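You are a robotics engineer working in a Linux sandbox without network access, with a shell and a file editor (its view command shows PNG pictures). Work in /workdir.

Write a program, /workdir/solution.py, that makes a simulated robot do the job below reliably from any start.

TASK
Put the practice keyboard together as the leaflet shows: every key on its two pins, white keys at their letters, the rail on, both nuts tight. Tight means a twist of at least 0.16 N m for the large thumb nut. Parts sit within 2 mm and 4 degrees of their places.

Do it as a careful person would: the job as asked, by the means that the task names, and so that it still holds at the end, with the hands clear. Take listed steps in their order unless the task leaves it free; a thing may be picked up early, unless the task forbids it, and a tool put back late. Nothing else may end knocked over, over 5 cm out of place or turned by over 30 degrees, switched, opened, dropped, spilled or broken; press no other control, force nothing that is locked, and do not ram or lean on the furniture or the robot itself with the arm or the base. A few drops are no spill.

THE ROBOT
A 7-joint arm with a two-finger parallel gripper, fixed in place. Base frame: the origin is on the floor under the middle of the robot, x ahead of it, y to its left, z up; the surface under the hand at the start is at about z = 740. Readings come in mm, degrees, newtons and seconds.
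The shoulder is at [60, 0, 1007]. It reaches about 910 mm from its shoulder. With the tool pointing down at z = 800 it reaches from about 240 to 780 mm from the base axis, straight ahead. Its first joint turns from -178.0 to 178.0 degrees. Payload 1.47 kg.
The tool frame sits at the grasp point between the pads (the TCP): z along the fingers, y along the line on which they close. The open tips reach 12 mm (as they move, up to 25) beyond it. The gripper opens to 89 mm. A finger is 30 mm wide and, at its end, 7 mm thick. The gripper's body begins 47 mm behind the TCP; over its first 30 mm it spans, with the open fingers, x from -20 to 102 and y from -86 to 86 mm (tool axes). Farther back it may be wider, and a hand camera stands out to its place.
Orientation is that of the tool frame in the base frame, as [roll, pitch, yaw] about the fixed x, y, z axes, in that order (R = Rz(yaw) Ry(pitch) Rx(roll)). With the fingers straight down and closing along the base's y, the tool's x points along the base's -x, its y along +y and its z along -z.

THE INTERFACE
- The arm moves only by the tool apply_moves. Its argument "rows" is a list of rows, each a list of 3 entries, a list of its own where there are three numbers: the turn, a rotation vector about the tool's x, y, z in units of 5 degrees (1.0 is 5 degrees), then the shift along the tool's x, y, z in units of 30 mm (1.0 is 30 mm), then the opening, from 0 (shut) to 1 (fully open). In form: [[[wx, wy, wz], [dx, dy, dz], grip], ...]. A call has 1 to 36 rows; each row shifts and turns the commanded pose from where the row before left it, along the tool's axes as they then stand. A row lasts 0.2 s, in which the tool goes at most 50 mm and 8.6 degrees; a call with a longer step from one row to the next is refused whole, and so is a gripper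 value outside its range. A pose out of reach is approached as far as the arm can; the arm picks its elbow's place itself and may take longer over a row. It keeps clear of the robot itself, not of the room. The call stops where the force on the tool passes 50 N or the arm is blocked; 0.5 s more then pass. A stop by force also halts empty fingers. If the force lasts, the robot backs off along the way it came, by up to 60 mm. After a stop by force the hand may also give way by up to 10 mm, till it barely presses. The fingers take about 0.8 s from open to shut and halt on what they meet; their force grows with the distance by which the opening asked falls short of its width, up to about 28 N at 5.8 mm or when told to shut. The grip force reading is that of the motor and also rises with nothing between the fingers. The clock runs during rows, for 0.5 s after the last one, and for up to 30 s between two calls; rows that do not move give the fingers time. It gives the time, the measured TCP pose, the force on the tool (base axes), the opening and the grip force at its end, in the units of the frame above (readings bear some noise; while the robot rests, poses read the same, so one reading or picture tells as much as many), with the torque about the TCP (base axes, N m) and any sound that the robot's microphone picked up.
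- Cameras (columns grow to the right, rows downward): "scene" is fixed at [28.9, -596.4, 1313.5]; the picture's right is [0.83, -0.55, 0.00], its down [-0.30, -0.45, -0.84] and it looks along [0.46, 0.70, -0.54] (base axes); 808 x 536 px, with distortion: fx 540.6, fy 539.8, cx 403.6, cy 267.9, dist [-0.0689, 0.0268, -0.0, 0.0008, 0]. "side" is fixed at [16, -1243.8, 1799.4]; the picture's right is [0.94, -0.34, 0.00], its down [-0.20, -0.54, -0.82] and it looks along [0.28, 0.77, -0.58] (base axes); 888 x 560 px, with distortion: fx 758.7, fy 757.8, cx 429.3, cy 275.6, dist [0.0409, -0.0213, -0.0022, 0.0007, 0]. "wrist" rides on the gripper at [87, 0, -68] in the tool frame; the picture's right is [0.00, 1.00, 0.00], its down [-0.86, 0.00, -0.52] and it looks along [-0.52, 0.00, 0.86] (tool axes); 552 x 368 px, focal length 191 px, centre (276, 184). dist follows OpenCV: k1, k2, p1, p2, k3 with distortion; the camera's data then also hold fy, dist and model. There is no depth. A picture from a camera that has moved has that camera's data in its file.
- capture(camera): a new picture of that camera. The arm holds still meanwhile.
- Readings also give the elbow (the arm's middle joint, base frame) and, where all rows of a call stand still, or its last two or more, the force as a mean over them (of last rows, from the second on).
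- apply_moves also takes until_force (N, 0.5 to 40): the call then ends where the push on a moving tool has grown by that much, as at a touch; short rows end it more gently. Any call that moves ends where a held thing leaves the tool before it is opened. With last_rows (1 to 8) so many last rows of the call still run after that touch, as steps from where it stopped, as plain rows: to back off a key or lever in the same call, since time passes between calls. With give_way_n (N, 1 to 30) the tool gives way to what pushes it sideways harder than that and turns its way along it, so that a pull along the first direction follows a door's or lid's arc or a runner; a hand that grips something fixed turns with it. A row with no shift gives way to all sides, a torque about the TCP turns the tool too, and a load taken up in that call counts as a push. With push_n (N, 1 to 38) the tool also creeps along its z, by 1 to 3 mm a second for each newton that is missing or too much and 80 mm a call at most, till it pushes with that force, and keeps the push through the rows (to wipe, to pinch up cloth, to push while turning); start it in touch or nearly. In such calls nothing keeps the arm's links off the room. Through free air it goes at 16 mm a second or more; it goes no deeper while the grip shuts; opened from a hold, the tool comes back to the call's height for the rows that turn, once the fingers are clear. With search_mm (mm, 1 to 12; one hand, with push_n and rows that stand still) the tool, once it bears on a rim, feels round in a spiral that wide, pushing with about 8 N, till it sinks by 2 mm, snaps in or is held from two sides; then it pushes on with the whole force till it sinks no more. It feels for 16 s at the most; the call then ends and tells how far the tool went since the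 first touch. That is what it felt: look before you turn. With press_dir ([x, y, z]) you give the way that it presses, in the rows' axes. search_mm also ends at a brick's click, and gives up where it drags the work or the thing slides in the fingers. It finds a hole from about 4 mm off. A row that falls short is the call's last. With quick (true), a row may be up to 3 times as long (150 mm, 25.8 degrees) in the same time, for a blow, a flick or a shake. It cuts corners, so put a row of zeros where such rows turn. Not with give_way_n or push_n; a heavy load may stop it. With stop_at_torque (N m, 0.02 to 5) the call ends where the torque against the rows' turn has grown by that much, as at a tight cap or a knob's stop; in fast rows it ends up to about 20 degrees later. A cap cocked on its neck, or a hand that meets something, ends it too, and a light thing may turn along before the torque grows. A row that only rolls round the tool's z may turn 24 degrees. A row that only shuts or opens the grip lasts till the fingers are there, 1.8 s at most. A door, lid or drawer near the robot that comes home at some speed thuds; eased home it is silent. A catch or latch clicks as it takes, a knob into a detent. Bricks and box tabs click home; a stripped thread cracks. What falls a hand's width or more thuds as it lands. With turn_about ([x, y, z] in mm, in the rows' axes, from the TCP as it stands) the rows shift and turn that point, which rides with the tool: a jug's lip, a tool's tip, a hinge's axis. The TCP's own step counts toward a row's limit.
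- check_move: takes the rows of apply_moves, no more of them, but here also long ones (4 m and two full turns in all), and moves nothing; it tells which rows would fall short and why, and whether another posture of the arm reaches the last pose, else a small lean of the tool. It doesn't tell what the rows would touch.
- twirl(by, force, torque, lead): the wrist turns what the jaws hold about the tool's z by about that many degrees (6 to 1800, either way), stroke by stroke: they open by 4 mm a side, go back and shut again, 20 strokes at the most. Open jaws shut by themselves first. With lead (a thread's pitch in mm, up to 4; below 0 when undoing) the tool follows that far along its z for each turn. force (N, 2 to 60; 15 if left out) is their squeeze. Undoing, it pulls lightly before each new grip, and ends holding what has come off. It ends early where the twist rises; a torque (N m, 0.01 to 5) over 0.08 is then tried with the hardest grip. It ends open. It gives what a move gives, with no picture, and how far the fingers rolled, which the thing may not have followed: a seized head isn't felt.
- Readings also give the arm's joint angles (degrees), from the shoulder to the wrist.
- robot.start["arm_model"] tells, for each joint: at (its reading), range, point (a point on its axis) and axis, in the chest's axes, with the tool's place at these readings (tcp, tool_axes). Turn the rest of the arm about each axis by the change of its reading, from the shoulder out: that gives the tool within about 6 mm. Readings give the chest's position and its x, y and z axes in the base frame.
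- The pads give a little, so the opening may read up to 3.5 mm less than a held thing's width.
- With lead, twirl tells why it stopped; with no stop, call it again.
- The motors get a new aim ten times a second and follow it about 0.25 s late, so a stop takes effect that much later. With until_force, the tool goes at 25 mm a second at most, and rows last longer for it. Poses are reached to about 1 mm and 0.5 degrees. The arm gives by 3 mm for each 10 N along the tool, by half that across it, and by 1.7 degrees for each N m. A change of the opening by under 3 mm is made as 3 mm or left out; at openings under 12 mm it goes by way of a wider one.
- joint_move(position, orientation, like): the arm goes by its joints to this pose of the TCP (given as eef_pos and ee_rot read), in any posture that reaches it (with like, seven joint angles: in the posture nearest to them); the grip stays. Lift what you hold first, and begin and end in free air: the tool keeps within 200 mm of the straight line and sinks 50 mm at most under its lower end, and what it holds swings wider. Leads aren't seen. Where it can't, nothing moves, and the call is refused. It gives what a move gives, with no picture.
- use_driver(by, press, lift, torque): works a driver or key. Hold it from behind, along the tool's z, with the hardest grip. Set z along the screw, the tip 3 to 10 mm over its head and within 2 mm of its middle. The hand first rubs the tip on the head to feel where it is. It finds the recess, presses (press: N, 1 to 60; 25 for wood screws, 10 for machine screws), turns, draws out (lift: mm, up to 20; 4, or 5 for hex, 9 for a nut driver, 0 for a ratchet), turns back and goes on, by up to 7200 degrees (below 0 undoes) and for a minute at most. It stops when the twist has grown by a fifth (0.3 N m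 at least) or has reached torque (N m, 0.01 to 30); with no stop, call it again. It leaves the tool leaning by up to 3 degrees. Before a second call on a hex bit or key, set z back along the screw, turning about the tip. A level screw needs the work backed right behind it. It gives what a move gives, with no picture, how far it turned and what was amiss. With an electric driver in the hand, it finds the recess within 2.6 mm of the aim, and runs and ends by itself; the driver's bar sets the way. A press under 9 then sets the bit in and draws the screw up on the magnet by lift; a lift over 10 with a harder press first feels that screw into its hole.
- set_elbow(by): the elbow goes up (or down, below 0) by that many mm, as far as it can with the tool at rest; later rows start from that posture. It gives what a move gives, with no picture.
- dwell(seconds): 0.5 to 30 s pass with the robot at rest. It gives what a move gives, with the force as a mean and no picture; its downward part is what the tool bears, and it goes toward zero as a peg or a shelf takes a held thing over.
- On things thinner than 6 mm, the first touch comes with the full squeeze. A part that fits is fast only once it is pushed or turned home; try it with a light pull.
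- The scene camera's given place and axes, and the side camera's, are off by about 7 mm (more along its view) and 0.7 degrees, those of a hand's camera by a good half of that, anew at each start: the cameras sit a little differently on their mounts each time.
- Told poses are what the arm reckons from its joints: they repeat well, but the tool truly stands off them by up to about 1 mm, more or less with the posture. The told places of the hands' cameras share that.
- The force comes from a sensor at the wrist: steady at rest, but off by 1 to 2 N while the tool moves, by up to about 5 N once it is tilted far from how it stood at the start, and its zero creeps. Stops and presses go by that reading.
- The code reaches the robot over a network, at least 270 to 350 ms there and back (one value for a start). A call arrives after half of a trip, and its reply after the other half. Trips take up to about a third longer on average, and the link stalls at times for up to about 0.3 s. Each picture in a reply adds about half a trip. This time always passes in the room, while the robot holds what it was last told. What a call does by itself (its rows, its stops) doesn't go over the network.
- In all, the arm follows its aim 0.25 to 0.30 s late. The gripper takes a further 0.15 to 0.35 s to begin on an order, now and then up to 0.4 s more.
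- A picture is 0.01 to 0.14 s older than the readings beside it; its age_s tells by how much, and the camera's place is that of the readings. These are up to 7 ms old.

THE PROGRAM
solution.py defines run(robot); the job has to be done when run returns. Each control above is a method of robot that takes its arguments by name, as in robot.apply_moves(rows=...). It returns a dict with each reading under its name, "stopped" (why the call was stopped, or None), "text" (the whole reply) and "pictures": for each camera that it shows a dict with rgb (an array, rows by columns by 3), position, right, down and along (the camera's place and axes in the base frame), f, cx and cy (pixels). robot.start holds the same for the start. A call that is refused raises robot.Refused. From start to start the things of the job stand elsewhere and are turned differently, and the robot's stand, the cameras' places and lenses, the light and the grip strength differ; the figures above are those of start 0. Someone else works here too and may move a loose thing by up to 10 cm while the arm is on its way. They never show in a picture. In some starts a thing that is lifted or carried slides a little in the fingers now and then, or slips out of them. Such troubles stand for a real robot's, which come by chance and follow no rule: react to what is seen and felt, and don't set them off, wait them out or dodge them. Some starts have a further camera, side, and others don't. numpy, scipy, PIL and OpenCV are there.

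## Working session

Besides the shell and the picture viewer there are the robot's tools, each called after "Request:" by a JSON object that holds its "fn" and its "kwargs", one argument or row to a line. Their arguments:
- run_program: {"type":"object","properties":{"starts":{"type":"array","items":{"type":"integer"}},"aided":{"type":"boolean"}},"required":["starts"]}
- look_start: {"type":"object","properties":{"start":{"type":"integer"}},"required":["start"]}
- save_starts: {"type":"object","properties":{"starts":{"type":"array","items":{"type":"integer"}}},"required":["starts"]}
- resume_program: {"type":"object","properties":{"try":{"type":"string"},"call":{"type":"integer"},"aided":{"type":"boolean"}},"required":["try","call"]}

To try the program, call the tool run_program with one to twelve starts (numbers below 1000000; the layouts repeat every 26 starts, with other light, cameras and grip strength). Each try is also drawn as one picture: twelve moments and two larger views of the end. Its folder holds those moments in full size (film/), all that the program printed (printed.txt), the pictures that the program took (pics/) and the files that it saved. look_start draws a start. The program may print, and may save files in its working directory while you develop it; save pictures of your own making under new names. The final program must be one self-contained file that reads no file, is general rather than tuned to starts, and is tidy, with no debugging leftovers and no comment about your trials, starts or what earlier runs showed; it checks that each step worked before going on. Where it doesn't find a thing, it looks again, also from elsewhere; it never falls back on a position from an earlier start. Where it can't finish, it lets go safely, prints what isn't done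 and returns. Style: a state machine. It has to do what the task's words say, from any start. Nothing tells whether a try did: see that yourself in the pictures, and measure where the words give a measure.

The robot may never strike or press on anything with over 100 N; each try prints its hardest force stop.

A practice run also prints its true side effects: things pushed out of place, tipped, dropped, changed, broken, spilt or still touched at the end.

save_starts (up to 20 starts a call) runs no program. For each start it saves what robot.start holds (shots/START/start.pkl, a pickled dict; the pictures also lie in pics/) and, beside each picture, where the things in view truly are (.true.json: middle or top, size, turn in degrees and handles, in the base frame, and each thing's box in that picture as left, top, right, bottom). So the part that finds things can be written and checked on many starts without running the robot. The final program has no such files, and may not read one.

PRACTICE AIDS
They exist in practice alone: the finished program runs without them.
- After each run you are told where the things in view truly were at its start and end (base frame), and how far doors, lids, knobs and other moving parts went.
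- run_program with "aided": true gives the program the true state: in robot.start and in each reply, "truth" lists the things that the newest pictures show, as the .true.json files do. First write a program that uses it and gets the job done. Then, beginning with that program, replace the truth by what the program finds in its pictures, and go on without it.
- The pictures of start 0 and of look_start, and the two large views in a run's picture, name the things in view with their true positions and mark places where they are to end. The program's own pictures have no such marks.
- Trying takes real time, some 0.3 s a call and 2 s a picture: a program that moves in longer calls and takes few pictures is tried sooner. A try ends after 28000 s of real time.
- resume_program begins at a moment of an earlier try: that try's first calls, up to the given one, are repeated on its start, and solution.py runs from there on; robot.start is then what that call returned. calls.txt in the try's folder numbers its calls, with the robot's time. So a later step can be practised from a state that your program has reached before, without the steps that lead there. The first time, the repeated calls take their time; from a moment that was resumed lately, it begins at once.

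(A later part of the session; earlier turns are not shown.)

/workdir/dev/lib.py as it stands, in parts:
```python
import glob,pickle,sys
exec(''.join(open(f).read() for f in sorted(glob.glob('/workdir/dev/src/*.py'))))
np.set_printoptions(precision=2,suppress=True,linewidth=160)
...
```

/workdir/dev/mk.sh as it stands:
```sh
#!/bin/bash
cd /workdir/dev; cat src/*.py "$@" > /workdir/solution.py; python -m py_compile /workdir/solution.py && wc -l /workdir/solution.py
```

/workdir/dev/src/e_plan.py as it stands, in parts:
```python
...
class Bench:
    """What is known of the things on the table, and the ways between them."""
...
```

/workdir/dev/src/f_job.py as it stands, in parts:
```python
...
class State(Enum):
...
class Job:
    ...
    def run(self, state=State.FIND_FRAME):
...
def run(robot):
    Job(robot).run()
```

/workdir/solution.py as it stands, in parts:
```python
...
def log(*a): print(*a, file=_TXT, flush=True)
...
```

```bash
cd /workdir/dev; cat src/d_arm.py src/e_plan.py
```

```text
# --------------------------------------------------------------------------------------------------- arm


class Kinematics:
    """The arm's joints, to tell what it reaches with its elbow up."""

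    def __init__(self, start):
        model, axes = start["arm_model"], np.array(start["chest axes"])
        self.zero, self.limits = np.radians(model["at"]), np.radians(model["range"])
        self.points = np.array(model["point"]) @ axes + start["chest position"]
        self.axes = np.array(model["axis"]) @ axes
        self.axes /= np.linalg.norm(self.axes, axis=1, keepdims=True)
        self.tool, self.shoulder = tool_pose(start), self.points[1]

    def azimuth(self, at):
        return math.degrees(math.atan2(at[1, 3] - self.shoulder[1], at[0, 3] - self.shoulder[0]))

    def wrist(self, at):
        """About how far the last joint is turned at this pose of the tool."""
        return wrap(self.azimuth(at) - heading(at))

    def halfway(self, a, b):
        """The pose between two others that lies on the way round which the wrist can go."""
        swept = self.azimuth(b) - self.azimuth(a) - self.wrist(b) + self.wrist(a)
        level = pose(b[:3, 3], (turn(Z, -swept) @ b)[:3, :3])
        middle = blend(a, level, 0.5)
        return pose(middle[:3, 3], (turn(Z, swept / 2) @ middle)[:3, :3])

    def forward(self, joints):
        chain, points, axes = np.eye(4), [], []
        turns = Rotation.from_rotvec(self.axes * (joints - self.zero)[:, None]).as_matrix()
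        for point, axis, turned in zip(self.points, self.axes, turns):
            points.append(place(chain, point))
            axes.append(chain[:3, :3] @ axis)
            chain = chain @ pose(point - turned @ point, turned)
        return chain @ self.tool, np.array(points), np.array(axes)

    def solve(self, target):
        """The joint angles for a pose of the tool, or None if it is out of easy reach."""
        joints, free = np.radians([self.azimuth(target), 12, 0, 108, 0, 58, self.wrist(target)]), [0, 1, 3, 4, 5, 6]
        for _ in range(25):
            tool, points, axes = self.forward(joints)
            error = np.r_[(target[:3, 3] - tool[:3, 3]) / 300, Rotation.from_matrix(target[:3, :3] @ tool[:3, :3].T).as_rotvec()]
            if np.abs(error).max() < 1e-3:
                inside = (joints > self.limits[:, 0] + 0.1).all() and (joints < self.limits[:, 1] - 0.1).all()
                return np.degrees(joints) if inside and joints[3] > math.radians(40) else None
            jacobian = np.vstack([np.cross(axes, tool[:3, 3] - points).T / 300, axes.T])[:, free]
            step = jacobian.T @ np.linalg.solve(jacobian @ jacobian.T + 1e-4 * np.eye(6), error)
            joints[free] += step * min(1.0, 0.4 / np.abs(step).max())
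        return None

    def reaches(self, *targets):
        return all(self.solve(target) is not None for target in targets)


def tool_pose(reading):
    return pose(reading["eef_pos"], Rotation.from_euler("xyz", reading["ee_rot"], degrees=True).as_matrix())


def blend(a, b, share):
    """The pose that lies this share of the way from a to b."""
    return a @ twist(between(a, b) * share)


class Arm:
    """Moves the tool between poses, and keeps track of the pose that was last commanded."""

    def __init__(self, robot):
        self.robot, self.reading = robot, robot.start
        self.kinematics = Kinematics(robot.start)
        self.aim, self.asked = self.tool, FULL_OPENING
        self.mount = NOMINAL_MOUNT

    @property
    def tool(self):
        return tool_pose(self.reading)

    @property
    def opening(self):
        return self.reading["opening"]

    @property
    def force(self):
        return np.array(self.reading["contact_force"])

    def follow(self, poses, **options):
        """Runs one row for each pose. Tells whether all of them ran."""
        for first in range(0, len(poses), 36):
            path = [self.aim, *poses[first:first + 36]]
            steps = [between(a, b) for a, b in zip(path, path[1:])]
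            rows = [[(step[3:] / 5).tolist(), (step[:3] / 30).tolist(), self.asked / FULL_OPENING] for step in steps]
            self.reading = self.robot.apply_moves(rows=rows, **options)
            self.aim = path[-1]
            if self.reading["stopped"] or self.strayed():
                fine = [blend(a, b, share) for a, b in zip(path, path[1:]) for share in np.linspace(0, 1, 11)]
                self.aim = min(fine, key=lambda at: np.linalg.norm(between(at, self.tool)))
                if self.strayed():
                    self.aim = self.tool
                return False
        return True

    def strayed(self):
        miss = between(self.aim, self.tool)
        return np.linalg.norm(miss[:3]) > 3 or np.linalg.norm(miss[3:]) > 2

    def move(self, *targets, step=48.0):
        """Goes along straight lines through the poses, slowing down at each."""
        poses = []
        for a, b in zip([self.aim, *targets], targets):
            way = between(a, b)
            count = math.ceil(1.5 * max(np.linalg.norm(way[:3]) / step, np.linalg.norm(way[3:]) / 8.4, 0.1))
            poses += [blend(a, b, share * share * (3 - 2 * share)) for share in np.arange(1, count + 1) / count] + [b]
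        return self.follow(poses)

    def feel(self, target, force, step=3.0):
        """Creeps toward a pose till it is there or touches something. Tells whether it got there."""
        count = max(1, math.ceil(np.linalg.norm(between(self.aim, target)[:3]) / step))
        return self.follow([blend(self.aim, target, share) for share in np.arange(1, count + 1) / count], until_force=force)

    def search(self, force, width):
        """Presses straight down, feels round for the hole, and pushes on till it sinks no more."""
        self.follow([self.aim] * 3, push_n=force, search_mm=width, press_dir=(-self.aim[2, :3]).tolist())
        self.aim = self.tool

    def rub(self, target, force):
        """Goes to a pose at the same height, pushing down all the way."""
        self.follow([blend(self.aim, target, share) for share in np.arange(1, 9) / 8], push_n=force)
        self.aim = raised(self.aim, self.tool[2, 3] - self.aim[2, 3])

    def twirl(self, torque):
        """Screws on what lies between the fingers, for some strokes. Tells how far they rolled, and whether the
        twist rose to this torque."""
        self.reading = self.robot.twirl(by=1800, force=15, torque=torque, lead=NUT_LEAD)
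        self.aim, self.asked = self.tool, self.opening
        log("  twirl", self.reading["fingers rolled"], self.reading["strokes"], self.tool[2, 3], self.opening)
        return self.reading["fingers rolled"], "rose to the torque" in (self.reading["stopped"] or "")

    def rise(self, height):
        """Goes straight up till the TCP is at least this high over the table."""
        return self.aim[2, 3] >= TABLE_Z + height or self.move(raised(self.aim, TABLE_Z + height - self.aim[2, 3]), step=25)

    def wait(self):
        self.follow([self.aim] * 4)

    def grip(self, opening):
        """Sets the opening, and waits till the fingers are there or press on something."""
        self.asked = opening
        for _ in range(3):
            self.follow([self.aim] * 2)
            if abs(self.opening - opening) < 2 or (self.opening > opening and self.reading["grip_force"] > 15):
                break

    def swing(self, target, keep_posture=False):
        """Goes to a pose by the joints, which also sets the commanded pose exactly. The elbow ends up, or stays."""
        joints = None if keep_posture else self.kinematics.solve(target)
        try:
            self.reading = self.robot.joint_move(
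                position=target[:3, 3].tolist(), like=self.reading["joint angles"] if joints is None else joints.tolist(),
                orientation=Rotation.from_matrix(target[:3, :3]).as_euler("xyz", degrees=True).tolist())
        except self.robot.Refused:
            return self.move(target)
        self.aim = self.tool if self.reading["stopped"] else target
        return not self.reading["stopped"]

    def look(self):
        picture = self.robot.capture(camera="wrist")["pictures"]["wrist"]
        axes = np.array([picture["right"], picture["down"], picture["along"]]).T @ NOMINAL_MOUNT[:3, :3].T
        return View(picture, pose(self.reading["eef_pos"], Rotation.from_matrix(axes).as_matrix()), self.opening, self.mount)


# ---------------------------------------------------------------------------------------------- planning

HOVER = 72.0
TRAVEL = 135.0
CARRY = 90.0
CELL, CELLS = 5.0, 400


def box_points(box, spacing):
    """Points all over the faces of a box."""
    points = grid(*(np.linspace(low, high, 1 + math.ceil((high - low) / spacing)) for low, high in zip(*box)))
    return points[((points == box[0]) | (points == box[1])).any(1)]


@lru_cache
def hand_points(opening):
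    """Points all over the fingers, the gripper's body, the camera and the wrist, in the tool's axes."""
    rises, thickness = np.arange(0, 73, 4), ((0, 11, 12, 37, 38, 49, 63, 72), (7, 7, 13, 13, 18, 18, 31, 50))
    finger = np.vstack([grid(np.linspace(-15, 15, 5), opening / 2 + np.array([0, outer]), TIP - rise)
                        for rise, outer in zip(rises, np.interp(rises, *thickness))])
    body = [((-25, -55, -140), (32, 55, -47)), ((-50, -50, -290), (50, 50, -140)),
            ((-60, -20, -122), (-25, 20, -76)), ((40, -20, -112), (113, 20, -80)), ((72, -20, -80), (102, 20, -59))]
    return np.vstack([finger, finger * (1, -1, 1), *(box_points(box, 10) for box in body)])


def outline(model, spacing=10):
    return np.vstack([box_points(box, spacing) for box in model.boxes])


def clearance(points, solids):
    return min((distance_to(solid, points).min() for solid in solids), default=np.inf)


@dataclass(eq=False)
class Step:
    """One part to be put on. Its poses are given in the frame: where it ends, and where the fingers let go of it.
    The fingers take it at grip_x along it, with their tips grip_z over its underside. It slides on from the height top."""
    name: str
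    rest: np.ndarray
    release: np.ndarray
    top: float
    grip_x: float
    grip_z: float

    @property
    def model(self):
        return MODELS[self.name]

    @property
    def title(self):
        return self.name if self.name in (RAIL, NUT) else f"{self.name} key"

    @property
    def gap(self):
        """How much wider than the part the fingers open to let go of it."""
        return 8 if self.name == NUT else 5

    def above(self, height):
        """The part's pose in the frame when it is this far over what it slides on."""
        return raised(self.rest, self.top + height - self.rest[2, 3])

    def suits(self, hold):
        """Whether the part can be put on with the tool at this pose on it."""
        tips = between(shift(self.grip_x, 0, self.grip_z) @ DOWN, hold @ shift(z=TIP))
        return abs(tips[0]) < 8 and abs(tips[2]) < 7 and abs(tips[4]) < 7


def leaflet_steps():
    """The black keys, the white keys from C to B, the rail and the nuts."""
    steps = []
    for seat in BLACK_SEATS + WHITE_SEATS:
        if seat.letter == SHARP:
            height, dip, grip_x, grip_z = 31.0, 0.0, 3.0, 17.0
        else:
            height, dip, grip_x, grip_z = (42.0, 2.0, -2.0, 19.0) if seat.letter in "EF" else (37.5, 1.2, -2.0, 19.0)
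        steps.append(Step(seat.letter, shift(seat.x, seat.y, KEY_REST), shift(seat.x, seat.y, height) @ turn(Y, -dip),
                          PIN_TOP, grip_x, grip_z))
    rail = shift(STUD_X, 0, CHEEK_TOP) @ turn(Z, 90)
    steps.append(Step(RAIL, rail, raised(rail, 4), STUD_TOP, 0.0, 6.0))
    for y in (STUD_Y, -STUD_Y):
        steps.append(Step(NUT, shift(STUD_X, y, CHEEK_TOP + RAIL_HEIGHT), shift(STUD_X, y, STUD_TOP - NUT_BORE),
                          STUD_TOP, 0.0, 3.0))
    return steps


@dataclass(eq=False)
class Grasp:
    """The tool's pose on a part. With a direct grasp the part can be put on. With others it is set down again,
    after the tool has made the turning, if there is one. Of two grasps, the one with the lower rank is better.
    With a skew, the tool comes down turned by that much, and the closing fingers swing the part into line."""
    part: Part
    hold: np.ndarray
    width: float
    rank: float = 0.0
    direct: bool = False
    turning: np.ndarray = None
    skew: float = 0.0

    @property
    def tool(self):
        tips = shift(*place(self.hold, TIP * Z))
        return self.part.at @ tips @ turn(Z, self.skew) @ inverse(tips) @ self.hold

    @property
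    def opening(self):
        return self.width + 7 + 0.8 * abs(self.skew)

    def laid_at(self, spot):
        """The part's pose when it is set down at a level pose on the table."""
        if self.turning is None:
            return spot @ self.part.posture.base
        at = pose(spot[:3, 3], (spot @ self.hold @ self.turning @ inverse(self.hold))[:3, :3])
        lowest = min(place(at, outline(self.part.model))[:, 2].min(), place(at @ self.hold, hand_points(self.opening))[:, 2].min() - 2)
        return raised(at, TABLE_Z - lowest)


def best_grasps(part, step):
    """The grasps with which a part can be put on or, if it has fallen over, turned."""
    if part.lie != UPRIGHT:
        return [Grasp(part, hold, width, 0.5, turning=turning) for hold, width, turning in part.posture.turnings]
    spins = {RAIL: (0, 180), NUT: range(0, 360, 15)}.get(part.name, [0])
    return [Grasp(part, tips_at(step.grip_x, 0, step.grip_z, spin), part.posture.width, direct=True) for spin in spins]


def other_grasps(part):
    """Ever more slanted, off-centre and skewed grasps, with which a part can only be moved."""
    width, is_round, grasps = part.posture.width, part.model.turns == 1, []
    slants = [(pitch, 0, 0) for pitch in (0, 10, 20, 30)]
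    slants += [(45, 0, 0), (58, 0, 0)] if part.name == NUT else [(30, 12, 0), (30, 20, 0), (45, 12, 0), (45, 0, 30), (45, 0, 45)]
    for rank, ((pitch, roll, skew), x) in enumerate(product(slants, part.posture.places), 1):
        z = 3 + FINGER_HALF * math.sin(math.radians(pitch)) + (width / 2 + 10) * math.sin(math.radians(roll))
        corner = (FINGER_HALF * math.cos(math.radians(pitch)) - 3) * (part.name == NUT)
        for spin, p, r, s in product(range(0, 360, 15 if is_round else 180), {pitch, -pitch}, {roll, -roll}, {skew, -skew}):
            hold = shift(x) @ turn(Z, spin) @ tips_at(np.sign(p) * corner, 0, z, 0, p, r)
            grasps.append(Grasp(part, hold, width, rank, skew=s))
    return grasps


class Bench:
    """What is known of the things on the table, and the ways between them."""

    def __init__(self, kinematics):
        self.kinematics = kinematics
        self.frame, self.leaflet, self.assembly = None, None, assembly_model(FRAME, [])
        self.parts, self.mistaken, self.done = [], [], []
        self.free = np.zeros((CELLS, CELLS), bool)

    @property
    def keyboard(self):
        return [(self.frame, self.assembly)]

    @property
    def furniture(self):
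        return [] if self.leaflet is None else [(self.leaflet @ turn(Y, LEAFLET_LEAN), LEAFLET_BODY)]

    def solids(self, but=None):
        return self.keyboard + [part.solid for part in self.parts if part is not but]

    def add(self, step):
        self.done.append(step)
        self.assembly = assembly_model(FRAME, [(step.rest, step.model) for step in self.done])

    @staticmethod
    def cells(points):
        """Where points lie in the map that tells on which parts of the table nothing unknown was seen."""
        return tuple(np.clip((points[:, :2] / CELL).round().astype(int) + CELLS // 2, 0, CELLS - 1).T)

    def has_room(self, tool, grasp, margin=1.5):
        """Whether the hand can come down to this pose from above."""
        points = np.vstack([place(raised(tool, height), hand_points(grasp.opening)) for height in (0, 20, HOVER)])
        return (points[:, 2].min() > TABLE_Z + 1.5 and clearance(points, self.furniture) > 7
                and clearance(points[points[:, 2] < TABLE_Z + 100], self.solids(but=grasp.part)) > margin
                and self.kinematics.reaches(tool, raised(tool, CARRY)))

    def plan_grasp(self, parts, step):
        """The best grasp on any of these parts, or None."""
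        grasps = [grasp for part in parts for grasp in best_grasps(part, step) + other_grasps(part)]
        grasps.sort(key=lambda grasp: (grasp.rank, abs(self.kinematics.wrist(grasp.tool))
                                       + np.linalg.norm(grasp.tool[:3, 3] - self.frame[:3, 3])))
        return next((grasp for grasp in grasps if self.has_room(grasp.tool, grasp)
                     and (grasp.turning is None or self.free_spot(grasp, step) is not None)), None)

    def free_spot(self, grasp, step):
        """A pose in which a held part can be set down, and then be taken with a better grasp; or None.
        It lies in a clear lane beside the frame or, failing that, near where the part lay."""
        part, side = grasp.part, np.sign(between(self.frame, grasp.part.at)[1])
        lanes = [(self.frame @ shift(x, s * y) @ turn(Z, spin), 20)
                 for spin, x, s, y in product((0, 180), (20, 70, -30, 120), (side, -side), range(180, 620, 10))]
        nearby = [(flat(part.at) @ shift(x, s * y), 6) for x, y, s in product((0, 40, -40), range(0, 50, 5), (1, -1))]
        points, solids = outline(part.model), self.solids(but=part) + self.furniture
        for spot, margin in lanes + nearby:
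            laid = replace(part, at=grasp.laid_at(spot))
            if self.free[self.cells(replace(part, at=spot).footprint())].mean() > 0.95 \
                    and clearance(place(laid.at, points), solids) > margin \
                    and self.has_room(laid.at @ grasp.hold, grasp, margin / 2 - 1.5) \
                    and (grasp.turning is not None
                         or any(self.has_room(then.tool, replace(then, part=part)) for then in best_grasps(laid, step))):
                return laid.at
        return None

    def route(self, start, end, opening, load=np.zeros((0, 3))):
        """The poses on the way between two poses over the table: straight if that is clear of the leaflet, else
        round its front. load: points of what is carried, in the tool's axes."""
        def in_front(at, x):
            local = between(self.frame, at)
            return pose(place(self.frame, (min(local[0], x), *local[1:3])), at[:3, :3])

        points = np.vstack([hand_points(round(opening)), load])
        best = None
        for x in (np.inf, 100, 50, 0, -50):
            a, b = in_front(start, x), in_front(end, x)
            way = [a, self.kinematics.halfway(a, b), b, end] if abs(self.kinematics.wrist(a) - self.kinematics.wrist(b)) > 100 else [a, b, end]
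            passed = [blend(p, q, share) for p, q in zip([start] + way, way) for share in np.linspace(0, 1, 9)]
            room = clearance(np.vstack([place(at, points) for at in passed]), self.furniture)
            if best is None or room > best[0] + 1:
                best = room, [q for p, q in zip([start] + way, way) if np.abs(between(p, q)).max() > 0.01]
            if room > 20:
                break
        return best[1]

    def note(self, view, sought, lenient=False):
        """Takes in what a view shows. A part is forgotten if the bare table, or clearly another part, shows in its place."""
        found = [new for new in find_parts(view, self.keyboard + self.furniture, sought, lenient)
                 if not any(new.is_like(old) for old in self.mistaken)]
        for new, old in product(found, self.parts):
            if new.name is None and old.name in HEAD_OFFSET and old.lie == UPRIGHT and new.overlaps(old):
                new.name = old.name
        kept = [old for old in self.parts
                if (view.lookup(view.chance(TABLE), place(old.at, old.model.core)) == 1).mean() < 0.3
                and not any(new.trust > 3 and new.overlaps(old) and not new.is_like(old) for new in found)]
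        self.parts = distinct(kept + found)
        self.map_table(view)

    def map_table(self, view):
        """Marks as free where the view shows the bare table and where known parts lie, and as taken where it shows something else."""
        points = grid(*[(np.arange(CELLS) - CELLS // 2) * CELL] * 2, TABLE_Z)
        open_view = cv2.erode(view.beside(self.solids() + self.furniture).astype(np.uint8), np.ones((5, 5))) > 0
        points = points[view.is_near(points) & view.lookup(open_view, points)]
        self.free[self.cells(points)] = view.lookup(view.chance(TABLE), points) == 1
        for part in self.parts:
            self.free[self.cells(part.footprint())] = True

    def track(self, view, part, least):
        """Measures a part again near where it was. Tells whether it is still there."""
        found = fit([view], part.model, part.at, part.play, (8, 5, 3, 1.5), self.solids(but=part))
        log("  track", between(part.at, found.at)[[0, 1, 5]], round(found.match, 2), round(found.lengthwise, 2), found.count)
        if found.match >= least:
            part.at = found.at
        return found.match >= least

    def confirm(self, view, part):
        """Measures a part from close by, and sees how it lies and what its letter is. A part that isn't there is forgotten."""
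        solids, from_above = self.solids(but=part), np.linalg.norm(view.eye[:2] - part.at[:2, 3]) < 55
        fits = {guess: fit([view], guess.model, guess.at, guess.play, (8, 5, 3, 1.5), solids)
                for guess in ([part] if from_above else part.lookalikes())}
        best = max(fits, key=lambda guess: fits[guess].evidence + 2 * (guess is part))
        found = fits[best]
        log("  confirm", *[f"{g.lie}:{100 * f.match:.0f}/{100 * f.lengthwise:.0f}/{f.evidence:.0f}" for g, f in fits.items()], between(part.at, found.at)[[0, 1, 5]], found.count)
        if found.match < 0.8 and part.name != NUT:
            leaning = find_leaning(view, best.model, best.at, solids)
            log("  leaning", between(part.at, leaning.at), round(leaning.match, 2), round(leaning.lengthwise, 2), leaning.count)
            found = leaning if min(leaning.match, leaning.lengthwise) > 0.8 else found
        if found.match < np.clip(1.25 - colour_score(view, best.model, found.at[None])[0], 0.8, 0.9):
            self.parts.remove(part)
            self.mistaken.append(part)
            return False
        part.at, part.lie, part.trust = found.at, best.lie, max(part.trust, 3.2)
        if part.name not in (SHARP, RAIL, NUT) and part.lie == UPRIGHT:
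            letter, found = read_letter(view, part.at, part.play / 2, solids)
            part.name, part.at = letter or part.name, found.at
        return True

    def measure_frame(self, view, solids):
        """The frame's pose as a close view shows it, or None if it is no longer about where it was."""
        for spread, reaches in (((1.5, 1.5, 1, 0.1, 0.1, 0.3), (2.5, 1.5)), ((5, 5, 1, 0.1, 0.1, 1.5), (8, 5, 3, 1.5))):
            whole = fit([view], self.assembly, self.frame, spread, reaches, solids)
            log("  frame", between(self.frame, whole.at), round(whole.match, 2), round(whole.lengthwise, 2), whole.count)
            if min(whole.match, whole.lengthwise) > 0.58:
                self.frame = flat(whole.at)
                return fit([view], FRAME, whole.at, (0.6, 0.6, 0.8, 0.1, 0.1, 0.2), (1.5,), solids + self.keyboard).at
        return None

    def is_seated(self, view, step):
        """Whether a view shows the part of this step in its place."""
        frame = self.measure_frame(view, [(self.frame @ step.rest, step.model)])
        rest = (self.frame if frame is None else frame) @ step.rest
        play = (0.3, 0.3, 5, 0.2, 0.2, 0) if step.name == NUT else (1.5, 1.5, 5, 1, 2, 1)
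        found = fit([view], step.model, rest, play, (5, 3, 1.5), self.keyboard)
        front = np.array([0 if step.name in (RAIL, NUT) else -100, 0, 0])
        miss = place(found.at, front) - place(rest, front)
        log("  rest", between(rest, found.at), miss, round(found.match, 2), round(found.lengthwise, 2), found.count)
        return found.match > {RAIL: 0.6, NUT: 0.7}.get(step.name, 0.8) and np.linalg.norm(miss[:2]) < 3 and abs(miss[2]) < 3.5
```

```bash
cd /workdir/dev; cat src/f_job.py; cat x7.py
```

```text
# --------------------------------------------------------------------------------------------------- job

TORQUES = (0.25, 0.25, 0.25, 0.25, 0.2, 0.2)
MOST_GRASPS, MOST_SURVEYS, MOST_INSERTIONS, MOST_RETAKES = 24, 3, 12, 3
AIMS = ((0, 0), (0, 0), (0.7, 0), (-0.7, 0), (0, 0.7), (0, -0.7))
SPIRAL = [place(turn(Z, 190 * root), 0.75 * root * X) for root in np.sqrt(np.arange(16))]


class State(Enum):
    FIND_FRAME = auto()
    CALIBRATE = auto()
    SURVEY = auto()
    CHOOSE = auto()
    APPROACH = auto()
    LOOK_AROUND = auto()
    PICK = auto()
    SET_DOWN = auto()
    CARRY = auto()
    ALIGN = auto()
    FOLLOW_FRAME = auto()
    PUT_ON = auto()
    TIGHTEN = auto()
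    CHECK = auto()
    RETAKE = auto()
    RETREAT = auto()
    END = auto()


class Job:
    """The state machine. Each state is the method of that name, and gives the state that comes next."""

    def __init__(self, robot):
        self.robot, self.arm = robot, Arm(robot)
        self.bench = Bench(self.arm.kinematics)
        self.todo, self.doubtful, self.spent = leaflet_steps(), [], Counter()
        self.grasp, self.holding, self.release, self.let_go = None, False, None, None
        self.thread_left, self.tight = THREAD_LENGTH, False

    def run(self, state=State.FIND_FRAME):
        while state is not State.END:
            self.spent[state] += 1
            try:
                state = getattr(self, state.name.lower())()
            except self.robot.Refused as refusal:
                print(f"The robot refused a move: {refusal}")
                state = State.END if self.spent[State.RETREAT] > 1 else State.RETREAT

    @property
    def step(self):
        return self.todo[0]

    @property
    def held(self):
        """The pose of the part in the hand."""
        return self.arm.tool @ inverse(self.grasp.hold)

    # ---- moves that several states make

    def travel(self, target, opening=FULL_OPENING):
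        """Takes the empty hand to a pose over the table."""
        arm = self.arm
        arm.rise(TRAVEL)
        arm.asked = opening
        over = raised(target, max(0.0, TABLE_Z + TRAVEL - target[2, 3]))
        return arm.move(*self.bench.route(arm.aim, over, max(arm.opening, opening)), target) and arm.swing(target)

    def view_pose(self, x, y, height, pitch):
        """A pose to look down from, given in the frame's axes and drawn toward the robot as far as need be."""
        at = self.bench.frame @ shift(x, y, height) @ DOWN @ turn(Y, pitch)
        inward = (self.arm.kinematics.shoulder - at[:3, 3]) * (1, 1, 0)
        for _ in range(20):
            if self.arm.kinematics.reaches(at):
                break
            at = shift(*(0.025 * inward)) @ at
        return at

    def bring(self, target):
        """Lifts the held part and takes it over the table to a pose. Tells whether it is still held."""
        arm, grasp = self.arm, self.grasp
        load = place(inverse(grasp.hold), outline(grasp.part.model, 20))
        up = raised(arm.aim, CARRY - (self.held[2, 3] - TABLE_Z))
        over = raised(target, CARRY - (target[2, 3] - TABLE_Z)) @ grasp.hold
        arm.move(up, *self.bench.route(up, over, grasp.width, load), target @ grasp.hold, step=35)
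        log("  brought", arm.opening, arm.force, between(self.bench.frame, self.held)[:3])
        return self.still_holding()

    def still_holding(self):
        if "left the tool" in (self.arm.reading["stopped"] or ""):
            self.arm.wait()
        self.holding = self.arm.opening > self.grasp.width - 4
        return self.holding

    def take_hold(self):
        """Shuts the fingers. If they don't meet the part's width, they open again."""
        arm, grasp = self.arm, self.grasp
        opening = arm.asked
        arm.grip(0)
        log("  grip", arm.opening, arm.reading["grip_force"], arm.force)
        self.holding = abs(arm.opening - grasp.width) < 3
        if not self.holding:
            arm.grip(opening)
        return self.holding

    def open_hand(self, gap):
        self.holding = False
        self.arm.grip(self.grasp.width + gap)

    def rub_on_stud(self):
        """Rubs the held nut round on the tip of its stud, twisting it to and fro. Where it begins to sink, it stays."""
        arm, touch, spot, sinking = self.arm, self.held[2, 3], self.release, False
        for index, offset in enumerate(SPIRAL):
            spot, before = spot if sinking else self.release @ shift(*offset), self.held[2, 3]
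            target = spot @ turn(Z, 0 if index % 2 else -64) @ self.grasp.hold
            arm.rub(raised(target, arm.aim[2, 3] - target[2, 3]), 4)
            log("  rub", offset[:2], between(self.release, self.held)[[0, 1, 2, 5]], arm.force)
            height = self.held[2, 3]
            sinking = height < before - 0.4
            if height < self.release[2, 3] + 1.5 or (height < touch - 2 and not sinking) or not self.still_holding():
                break

    def next_step(self):
        self.bench.add(self.todo.pop(0))
        self.spent.clear()
        return State.CHOOSE

    # ---- finding things

    def find_frame(self):
        arm, kinematics = self.arm, self.arm.kinematics
        for lenient, azimuth in product((False, True), (kinematics.azimuth(arm.tool), 0, 40, -40, 80, -80)):
            arm.swing(on_table(*kinematics.shoulder[:2], azimuth) @ shift(380, 0, 340) @ DOWN @ turn(Y, 28))
            for self.bench.frame in search(arm.look(), FRAME, most=1, lenient=lenient):
                arm.move(self.view_pose(0, 0, 220, 20))
                self.bench.frame = find_frame(arm.look(), FRAME, lenient=lenient)
                if self.bench.frame is not None:
                    return State.CALIBRATE
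        return State.RETREAT

    def calibrate(self):
        """Finds where the camera truly sits on the hand, from views of the frame with the hand turned three ways."""
        arm, views = self.arm, []
        for x, y, spin in ((-20, 20, 90), (30, 0, 0), (-20, -20, -90), (-40, 0, 0)):
            arm.move(self.bench.frame @ shift(x, y, 130) @ turn(Z, spin) @ DOWN)
            views.append(arm.look())
        found = fit(views, FRAME, self.bench.frame, (8, 8, 0, 0.1, 0.1, 2), (12, 9, 6, 4, 2.5, 1.5, 1.5),
                    mount=NOMINAL_MOUNT, mount_spread=(5, 5, 5, 0.7, 0.7, 0.7))
        log("  cal", round(found.match, 2), round(found.lengthwise, 2), between(NOMINAL_MOUNT, found.mount), found.at[:3, 3], heading(found.at))
        if min(found.match, found.lengthwise) < 0.6:
            arm.rise(300)
            return State.FIND_FRAME if self.spent[State.CALIBRATE] < 3 else State.RETREAT
        arm.mount, self.bench.frame = found.mount, flat(found.at)
        return State.SURVEY

    def survey(self):
        """Looks over the whole table, each time from another height."""
        arm, bench = self.arm, self.bench
        if self.spent[State.SURVEY] > MOST_SURVEYS:
            return State.RETREAT
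        height, pitch = ((270, 26), (340, 32), (230, 15))[self.spent[State.SURVEY] - 1]
        bench.mistaken.clear()
        for y in (0, 200, 430, -200, -430):
            self.travel(self.view_pose(0, y, height + 40 * (y == 0), pitch))
            view = arm.look()
            if bench.leaflet is None:
                bench.leaflet = find_leaflet(view)
            bench.note(view, self.step.name, lenient=self.spent[State.SURVEY] > 1)
        log("  leaflet", None if bench.leaflet is None else between(bench.frame, bench.leaflet)[[0, 1, 5]].round())
        log("  ", *[f"{p.name}{'~' * p.lie}{between(bench.frame, p.at)[[0, 1, 5]].round().astype(int).tolist()}{p.trust:.1f}" for p in bench.parts])
        return State.CHOOSE

    def look_around(self):
        """Looks at the table near the hand, where something isn't as it was."""
        x, y = between(self.bench.frame, self.arm.aim)[:2]
        self.travel(self.view_pose(min(x, 60) - 20, y, 260, 24))
        self.bench.note(self.arm.look(), self.step.name)
        log("  ", *[f"{p.name}{'~' * p.lie}{between(self.bench.frame, p.at)[[0, 1, 5]].round().astype(int).tolist()}{p.trust:.1f}" for p in self.bench.parts])
        return State.CHOOSE

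    # ---- taking a part

    def choose(self):
        if not self.todo or self.spent[State.CHOOSE] > MOST_GRASPS:
            return State.RETREAT
        parts = self.bench.parts
        named = [part for part in parts if part.name == self.step.name]
        unread = [part for part in parts if part.name is None and self.step.name in HEAD_OFFSET]
        self.grasp = self.bench.plan_grasp(named or unread, self.step)
        if self.grasp:
            log("  grasp", self.grasp.rank, self.grasp.part.lie, between(DOWN, self.grasp.hold), between(self.bench.frame, self.grasp.part.at)[[0, 1, 5]])
        return State.APPROACH if self.grasp else State.SURVEY

    def approach(self):
        grasp, lie = self.grasp, self.grasp.part.lie
        if not (self.travel(raised(grasp.tool, HOVER), grasp.opening + 12) and self.bench.confirm(self.arm.look(), grasp.part)):
            return State.LOOK_AROUND
        grasp.direct &= grasp.part.name is not None
        as_planned = grasp.part.name in (self.step.name, None) and grasp.part.lie == lie
        return State.PICK if as_planned and np.linalg.norm(between(self.arm.aim, grasp.tool)[3:]) < 20 else State.CHOOSE

    def pick(self):
        arm, grasp = self.arm, self.grasp
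        arm.asked = grasp.opening
        reached = arm.move(raised(grasp.tool, 35)) and arm.swing(raised(grasp.tool, 33), keep_posture=True) \
            and arm.feel(grasp.tool, 6, 5)
        log("  down", reached, between(grasp.tool, arm.tool), arm.opening)
        if not (reached and self.bench.track(arm.look(), grasp.part, 0.6) and self.take_hold()):
            return State.LOOK_AROUND
        self.bench.parts.remove(grasp.part)
        self.let_go, self.thread_left, self.tight = None, THREAD_LENGTH, False
        miss = between(grasp.tool, arm.tool)
        grasp.hold = grasp.hold @ shift(miss[0], 0, miss[2]) @ turn(Y, miss[4])
        return State.CARRY if grasp.direct else State.SET_DOWN

    def set_down(self):
        """Lays the held part on a clear spot: turned nearer upright, or as it lay, to be taken with a better grasp."""
        arm, grasp, bench = self.arm, self.grasp, self.bench
        for attempt in range(3):
            spot = bench.free_spot(grasp, self.step) if attempt < 2 else None
            spot = grasp.part.at if spot is None else spot
            if not self.bring(raised(spot, 36)):
                return State.LOOK_AROUND
            arm.feel(raised(spot, -6) @ grasp.hold, 3, 2.5)
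            log("  set", between(bench.frame, spot)[[0, 1, 5]], between(spot, self.held), self.held[2, 3] - spot[2, 3], arm.force, arm.opening)
            if self.held[2, 3] < spot[2, 3] + 8:
                break
            bench.free[bench.cells(replace(grasp.part, at=spot).footprint())] = False
        self.open_hand(7 if grasp.turning is None else 4)
        arm.move(arm.aim @ shift(z=-25), step=10)
        if grasp.turning is not None:
            return State.LOOK_AROUND
        bench.parts.append(replace(grasp.part, at=spot))
        return State.CHOOSE

    # ---- putting it on

    def carry(self):
        grasp, step = self.grasp, self.step
        if step.name in (RAIL, NUT):
            spin = turn(Z, heading(grasp.hold))
            grasp.part.at, grasp.hold = grasp.part.at @ spin, inverse(spin) @ grasp.hold
        if self.bring(self.bench.frame @ step.above(10)):
            return State.ALIGN
        return State.LOOK_AROUND if self.let_go is None else State.CHECK

    def align(self):
        """Measures the held part and the frame in one picture."""
        grasp, step = self.grasp, self.step
        if self.spent[State.ALIGN] > MOST_INSERTIONS:
            return State.RETREAT
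        view = self.arm.look()
        held = find_held(view, step.model, view.tool @ inverse(grasp.hold))
        log("  hand", between(view.tool @ inverse(grasp.hold), held.at), round(held.match, 2), round(held.lengthwise, 2), held.count)
        if held.match + held.lengthwise < 1.05:
            return State.SET_DOWN
        grasp.hold = inverse(held.at) @ view.tool
        if not step.suits(grasp.hold):
            return State.SET_DOWN
        frame = self.bench.measure_frame(view, [(held.at, step.model)])
        if frame is None:
            return State.FOLLOW_FRAME
        self.release = frame @ shift(*AIMS[self.spent[State.PUT_ON] % len(AIMS)]) @ step.release
        return State.PUT_ON

    def follow_frame(self):
        """Looks for a frame that has been moved, with the part still in the hand."""
        arm, bench = self.arm, self.bench
        for x, height in ((-20, 190), (-60, 250), (20, 250)):
            arm.rise(TRAVEL + 20)
            arm.move(self.view_pose(x, 0, height, 0), step=35)
            if not self.still_holding():
                return State.LOOK_AROUND
            turned = heading(bench.frame)
            frame = find_frame(arm.look(), bench.assembly, (turned - 45, turned + 45), [(self.held, self.step.model)])
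            if frame is not None:
                bench.frame = frame
                return State.CARRY
        return State.RETREAT

    def put_on(self):
        """Lowers the part over its pin or studs. Where it bears on their tips, it is felt round. If it doesn't
        go down, it is lifted for a new try, unless it has caught and holds against a light pull."""
        arm, hold, step, release = self.arm, self.grasp.hold, self.step, self.release
        self.let_go = release @ hold
        arm.swing(raised(release, step.top + 6 - step.release[2, 3]) @ hold, keep_posture=True)
        log("  over", between(release, self.held))
        arm.feel(release @ hold, 4 if step.name == NUT else 6, 2.5)
        log("  insert", between(release, self.held), arm.force, arm.reading["torque"], arm.opening)
        if between(release, self.held)[2] > 2 and self.still_holding():
            if step.name == NUT:
                self.rub_on_stud()
            else:
                arm.search(6, 3)
            log("  search", between(release, self.held), arm.force, arm.reading["torque"], arm.opening)
        if not self.still_holding():
            return State.CHECK
        miss, lowest = between(release, self.held), arm.tool
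        slid_on = np.linalg.norm(miss[:2]) < 4 and (-4.5 < miss[2] < 2 if step.name == NUT else miss[2] < 3)
        if not slid_on and arm.feel(raised(arm.aim, step.top + 10 - (self.held[2, 3] - TABLE_Z)), 10):
            return State.CARRY
        self.let_go = lowest
        self.open_hand(step.gap)
        return State.TIGHTEN if step.name == NUT else State.CHECK

    def tighten(self):
        """Runs the nut down with the tool centred on its stud. It is tight when the twist has risen at the end of
        the thread, or twice in a row."""
        arm, step, rose_before = self.arm, self.step, False
        seated = shift(*(self.bench.frame @ step.rest)[:3, 3]) @ tips_at(0, 0, step.grip_z, heading(arm.aim))
        arm.move(raised(seated, max(0.0, self.thread_left)), step=10)
        for torque in TORQUES:
            arm.rise(seated[2, 3] - TABLE_Z - 1)
            rolled, rose = arm.twirl(torque)
            self.thread_left -= rolled / 360 * NUT_LEAD
            self.tight, rose_before = rose and (rose_before or self.thread_left < 1), rose
            if self.tight:
                break
        self.let_go = raised(seated, max(0.0, self.thread_left))
        return State.CHECK

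    def check(self):
        """Looks whether the part sits in its place; if not at first, then once more from higher up."""
        arm, step = self.arm, self.step
        for lift in (45, 40):
            arm.move(raised(arm.aim, lift), step=20)
            arm.grip(40)
            if self.bench.is_seated(arm.look(), step) and (self.tight or step.name != NUT):
                return self.next_step()
        if self.let_go is not None and self.spent[State.RETAKE] < MOST_RETAKES:
            return State.RETAKE
        if step.name == NUT and self.spent[State.TIGHTEN] > MOST_RETAKES:
            self.doubtful.append(step)
            return self.next_step()
        return State.LOOK_AROUND

    def retake(self):
        """Goes back to a part that was let go of but isn't seated."""
        arm, step = self.arm, self.step
        self.open_hand(step.gap)
        arm.move(raised(self.let_go, 25))
        arm.feel(self.let_go, 6, 4)
        if not self.take_hold():
            return State.LOOK_AROUND
        if step.name == NUT:
            self.open_hand(step.gap)
            return State.TIGHTEN
        arm.move(raised(arm.aim, step.top + 10 - step.release[2, 3]), step=10)
        return State.CARRY

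    def retreat(self):
        if self.holding and self.spent[State.RETREAT] == 1:
            self.set_down()
        self.arm.rise(250)
        for step in self.doubtful:
            print(f"Not sure to be tight: {step.title}")
        for step in self.todo:
            print(f"Not done: {step.title}")
        return State.END


def run(robot):
    Job(robot).run()


def experiment(job):
    arm, bench = job.arm, job.bench
    todo = job.todo
    def until(state, stop):
        while state is not stop and state is not State.END:
            job.spent[state] += 1
            state = getattr(job, state.name.lower())()
        return state
    def finish(state):
        n = len(job.todo)
        while len(job.todo) == n and state is not State.END:
            job.spent[state] += 1
            state = getattr(job, state.name.lower())()
        return state
    state = State.CARRY
    for roll in (42, -42):
        state = until(state, State.CARRY)
        g = job.grasp; g.turning = turn(X, roll); spot = bench.free_spot(g, job.step); log('TOPPLE', roll, spot is None)
        state = finish(job.set_down())
    state = until(state, State.CARRY)
    log('FAKE FRAME'); true = bench.frame; bench.frame = bench.frame @ shift(-25, 14) @ turn(Z, 4)
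    state = finish(state); log(between(true, bench.frame))
    state = until(state, State.CHECK)
    log('FAKE CHECK'); real = bench.is_seated; n = [0]
    def fake(self, v, s, real=Bench.is_seated):
        n[0] += 1
        return real(self, v, s) and n[0] > 2
    Bench.is_seated = fake
    state = finish(state)
```

```bash
cd /workdir/dev; cat res.py; cat > x8.py <<'EOF'


def experiment(job):
    n = [0]
    def fake(self, v, s, real=Bench.is_seated):
        n[0] += 1
        return real(self, v, s) and n[0] > 2
    Bench.is_seated = fake
    job.run(State.CHECK)
EOF
python res.py 039_start51 267 x8.py; grep -n "#26[0-9]\|#27" /workdir/runs/039_start51/log.txt
```

```text
# usage: res.py RUN CALL [extra.py]  -> builds solution.py that resumes at the snapshot taken at that call count
import sys,pickle,base64,subprocess
S=pickle.load(open(f'/workdir/runs/{sys.argv[1]}/log.pkl','rb'))['snaps']
s=[x for x in S if x[1]==int(sys.argv[2])][0]
open('/tmp/res_tail.py','w').write(f"\n_RESUME = ({s[0]!r}, {s[1]}, {base64.b64encode(s[3])!r})\n")
subprocess.run(['/workdir/dev/mk.sh','dbg.py','/tmp/res_tail.py',*sys.argv[3:]]); print(s[:3])
1633 /workdir/solution.py
('CHECK', 267, 646.7)
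336:#260 483s PUT_ON nut
340:#263 489s TIGHTEN nut
345:#267 647s CHECK nut
349:#270 650s CHOOSE nut
351:#270 650s APPROACH nut
354:#273 656s PICK nut
359:#278 664s CARRY nut
361:#279 669s ALIGN nut
```

Request:
{"fn": "resume_program", "kwargs": {
  "try": "039_start51",
  "call": 267
}}

```text
start 51: the program ran to its end; ended at 869 s after 37 calls; force stops 0; side effects: none; picture: runs/046_start51/film.png
truly, at the start (base frame, mm): key frame middle [425.0, 69.0, 779.0], turned -93.0 degrees; white c key middle [422.0, -195.0, 753.0], turned -87.0 degrees; black key middle [400.0, 289.0, 755.0], turned -90.0 degrees; white d key middle [469.0, 513.0, 753.0], turned -85.0 degrees; black key middle [431.0, -393.0, 755.0], turned -97.0 degrees; white e key middle [352.0, 386.0, 753.0], turned -95.0 degrees; white f key middle [468.0, -298.0, 753.0], turned -90.0 degrees; black key middle [460.0, -91.0, 755.0], turned -88.0 degrees; white g key middle [372.0, 230.0, 753.0], turned -86.0 degrees; black key middle [391.0, -251.0, 755.0], turned -88.0 degrees; white a key middle [385.0, -128.0, 753.0], turned -89.0 degrees; black key middle [411.0, 449.0, 755.0], turned -88.0 degrees; white b key middle [379.0, 333.0, 753.0], turned -91.0 degrees; key stop rail middle [590.0, 358.0, 747.0], turned -99.0 degrees; large thumb nut middle [611.0, -84.0, 746.0], turned -74.0 degrees; large thumb nut middle [661.0, -181.0, 746.0], turned -178.0 degrees
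truly, at the end (base frame, mm): key frame middle [425.0, 69.0, 779.0], turned -93.0 degrees; white c key middle [431.0, 140.0, 781.0], turned -93.0 degrees; black key middle [455.0, 101.0, 783.0], turned -93.0 degrees; white d key middle [430.0, 116.0, 781.0], turned -93.0 degrees; black key middle [450.0, 6.0, 783.0], turned -93.0 degrees; white e key middle [429.0, 92.0, 781.0], turned -93.0 degrees; white f key middle [427.0, 69.0, 781.0], turned -93.0 degrees; black key middle [456.0, 128.0, 783.0], turned -93.0 degrees; white g key middle [426.0, 45.0, 781.0], turned -93.0 degrees; black key middle [453.0, 60.0, 783.0], turned -93.0 degrees; white a key middle [425.0, 22.0, 781.0], turned -93.0 degrees; black key middle [451.0, 33.0, 783.0], turned -93.0 degrees; white b key middle [424.0, -2.0, 781.0], turned -93.0 degrees; key stop rail middle [414.0, 70.0, 798.0], turned -93.0 degrees; large thumb nut middle [418.0, 165.0, 811.0], turned -83.0 degrees; large thumb nut middle [409.0, -26.0, 811.0], turned -170.0 degrees
```

```bash
cat /workdir/runs/046_start51/log.txt; cat /workdir/runs/046_start51/printed.txt | tail -5
```

```text
#267 647s CHECK nut
   [pic 0]
  frame [ 0.43  0.36  0.9   0.13  0.01 -0.07] 0.92 0.91 1090
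  rest [ 0.18 -0.34  0.34  0.03  0.01 -0.  ] [ 0.16 -0.35  0.34] 1.0 1.0 37
   [pic 1]
  frame [-0.39 -0.07  0.9   0.05  0.08 -0.04] 0.92 0.92 1162
  rest [ 0.42 -0.73  0.75  0.06  0.04 -0.  ] [ 0.38 -0.75  0.75] 1.0 1.0 37
#273 654s RETAKE nut
  grip 24.3 28.1 [-0.6  2.2  0.2]
#278 664s TIGHTEN nut
    <twirl: the twist at the wrist rose to the torque asked for>
  twirl 11.0 2 833.6 37.5
#280 678s CHECK nut
   [pic 2]
  frame [-0.15 -0.37  0.92 -0.02  0.01  0.08] 0.87 0.77 1039
  rest [ 0.13 -0.03  0.3   0.01  0.04  0.  ] [ 0.13 -0.03  0.3 ] 1.0 1.0 38
#283 681s CHOOSE nut
  grasp 0.0 0 [  0.    0.  -28.4   0.   -0.   15. ] [ 248.12 -238.04    2.82]
#283 681s APPROACH nut
   [pic 3]
  confirm 0:100/100/37 1:55/46/5 2:65/80/5 2:53/80/1 [-0.37  0.63  0.  ] 37
#286 688s PICK nut
  down True [ 0.01 -0.15 -0.1   0.1  -0.1   0.  ] 31.5
   [pic 4]
  track [-0.01 -0.51  0.  ] 1.0 1.0 38
  grip 23.1 28.1 [-0.6  0.   0.1]
#291 696s CARRY nut
  brought 23.1 [-0.6  0.3  0. ] [-12.24 -95.95  86.2 ]
#292 701s ALIGN nut
   [pic 5]
  hand [-0.51 -0.19  0.12  0.06  0.03 -0.  ] 1.0 1.0 29
  frame [ 0.46  0.06  0.76 -0.06 -0.02  0.03] 0.88 0.77 983
#293 701s PUT_ON nut
  over [ 0.38  0.16 12.14 -0.03 -0.01 -0.3 ]
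    <apply_moves: stopped in row 5: the force on the tool changed by as much as was asked; the commanded pose now lies on the ro>
  insert [ 0.07  0.17  0.24 -0.03 -0.01 -0.2 ] [-1.4  1.1 -0.1] [-0.05, -0.1, 0.0] 23.1
#296 706s TIGHTEN nut
  twirl 1060.0 7 837.2 35.1
  twirl 1080.0 7 833.7 35.1
    <twirl: the twist at the wrist rose to the torque asked for>
  twirl 21.0 2 833.5 35.1
#300 863s CHECK nut
   [pic 6]
  frame [ 0.32  0.06  1.1  -0.04 -0.03 -0.01] 0.91 0.87 1140
  rest [ 0.   -0.09  0.85  0.01  0.01 -0.  ] [-0.   -0.09  0.85] 1.0 1.0 39
#303 866s CHOOSE 
#303 866s RETREAT 
```

```bash
cd /workdir/dev; cp -r src src_bak_046; cat > fin.py <<'EOF'
import glob,re
text=''.join(open(f).read() for f in sorted(glob.glob('/workdir/dev/src/*.py')))
text=text.replace('        if self.grasp:\n            log(','        log(')
text=''.join(l for l in text.splitlines(True) if not re.match(r'\s*log\(',l))
open('/workdir/solution.py','w').write(text)
EOF
python fin.py; python -m py_compile /workdir/solution.py; python -m pyflakes /workdir/solution.py; python -m pycodestyle --version; wc -l /workdir/solution.py; grep -n "log(" /workdir/solution.py; awk 'length>120{print NR": "length": "$0}' /workdir/solution.py
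```

```text
1529 /workdir/solution.py
401:        blueness = np.log(sample[:, 2] / sample[:, 0])
403:        red, light, blue = np.log((self.rgb + 4) / (table + 3)).transpose(2, 0, 1)
199: 123:     """The frame with the parts on it, given as (pose, model) pairs. Keys hide its felt, so it is spotted by its cheeks."""
269: 129:     end, half, top = (RAIL_LENGTH / 2, RAIL_HEIGHT / 2, RAIL_WIDTH) if fallen else (RAIL_LENGTH / 2, RAIL_WIDTH / 2, RAIL_HEIGHT)
273: 130:         edges += [across(s * end, 6, top, s, RED - BLUE, 5, shows=OUTLINE), across(s * end, 6, 0, s, RED - BLUE, 5, shows=FACING)]
285: 127:     edges = [ring(rim, NUT_RADIUS, RED - BLUE, 28, OUTLINE), ring(rim, NUT_RADIUS, RED, 14, FACING), ring(top, 2.95, -RED, 16)]
315: 123:         patches += [(grid(2, s * np.array([190, 197, 204]), 5), IVORY), (grid(0, s * np.array([220, 227, 234]), 0), TABLE)]
362: 125: POSTURES = {RAIL: rail_postures(), NUT: nut_postures(), **{letter: key_postures(letter) for letter in [SHARP, *HEAD_OFFSET]}}
374: 124:     right = [((-14, inner + 0.5, tip - 45), (14, inner + 8, tip)), ((-11, inner + 2, tip - 45), (11, inner + 15, tip - 10)),
375: 123:              ((-14, inner + 3, tip - 60), (14, inner + 21, tip - 36)), ((-14, inner + 3, -60), (14, inner + 32, tip - 55)),
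399: 122:         """For each pixel, the kinds of surface that it may show. The table, which is the bluest thing, sets the scale."""
417: 121:         """For each pixel: 1 where it shows one of these kinds of surface, 0 where not, and a half where it is hidden."""
486: 122:                   + np.array([[-1.0], [0.0], [1.0]]) * along[:, None, None]).reshape(len(edges), -1, 2).astype(np.float32)
531: 121:                 slopes.append(np.c_[own, np.radians(np.cross(points, own)), -slope, -np.radians(np.cross(local, slope))])
548: 123:     shares = [view.lookup(view.chance(kinds), points @ poses[:, :3, :3].transpose(0, 2, 1) + poses[:, None, :3, 3]).mean(1)
593: 124:     fits = [fit([view], LEAFLET, at, (6, 6, 0, 0, 0, 2), (8, 5, 3, 1.5)) for at in search(view, LEAFLET, most=3, least=0.8)]
598: 124:     """Fits a part that lies between the fingers. It may have slid or tipped; of two fits as good, the nearer one counts."""
633: 123:     """Tries each white key at about this pose. Gives the letter that fits by its outline and hue, or None, and the fit."""
672: 133:         return [self] + [Part(self.name, self.at @ turn(Z, spin), lie, self.trust) for lie, posture in enumerate(POSTURES[self.name])
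768: 129:             error = np.r_[(target[:3, 3] - tool[:3, 3]) / 300, Rotation.from_matrix(target[:3, :3] @ tool[:3, :3].T).as_rotvec()]
843: 124:         return self.follow([blend(self.aim, target, share) for share in np.arange(1, count + 1) / count], until_force=force)
864: 124:         return self.aim[2, 3] >= TABLE_Z + height or self.move(raised(self.aim, TABLE_Z + height - self.aim[2, 3]), step=25)
882: 122:                 position=target[:3, 3].tolist(), like=self.reading["joint angles"] if joints is None else joints.tolist(),
892: 125:         return View(picture, pose(self.reading["eef_pos"], Rotation.from_matrix(axes).as_matrix()), self.opening, self.mount)
931: 123:     The fingers take it at grip_x along it, with their tips grip_z over its underside. It slides on from the height top."""
1007: 135:         lowest = min(place(at, outline(self.part.model))[:, 2].min(), place(at @ self.hold, hand_points(self.opening))[:, 2].min() - 2)
1023: 129:     slants += [(45, 0, 0), (58, 0, 0)] if part.name == NUT else [(30, 12, 0), (30, 20, 0), (45, 12, 0), (45, 0, 30), (45, 0, 45)]
1027: 124:         for spin, p, r, s in product(range(0, 360, 15 if is_round else 180), {pitch, -pitch}, {roll, -roll}, {skew, -skew}):
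1091: 121:                          or any(self.has_room(then.tool, replace(then, part=part)) for then in best_grasps(laid, step))):
1106: 143:             way = [a, self.kinematics.halfway(a, b), b, end] if abs(self.kinematics.wrist(a) - self.kinematics.wrist(b)) > 100 else [a, b, end]
1116: 125:         """Takes in what a view shows. A part is forgotten if the bare table, or clearly another part, shows in its place."""
1129: 134:         """Marks as free where the view shows the bare table and where known parts lie, and as taken where it shows something else."""
1145: 127:         """Measures a part from close by, and sees how it lies and what its letter is. A part that isn't there is forgotten."""
1181: 126:         return found.match > {RAIL: 0.6, NUT: 0.7}.get(step.name, 0.8) and np.linalg.norm(miss[:2]) < 3 and abs(miss[2]) < 3.5
1368: 128:         if not (self.travel(raised(grasp.tool, HOVER), grasp.opening + 12) and self.bench.confirm(self.arm.look(), grasp.part)):
python3.13: No module named pyflakes
python3.13: No module named pycodestyle
```

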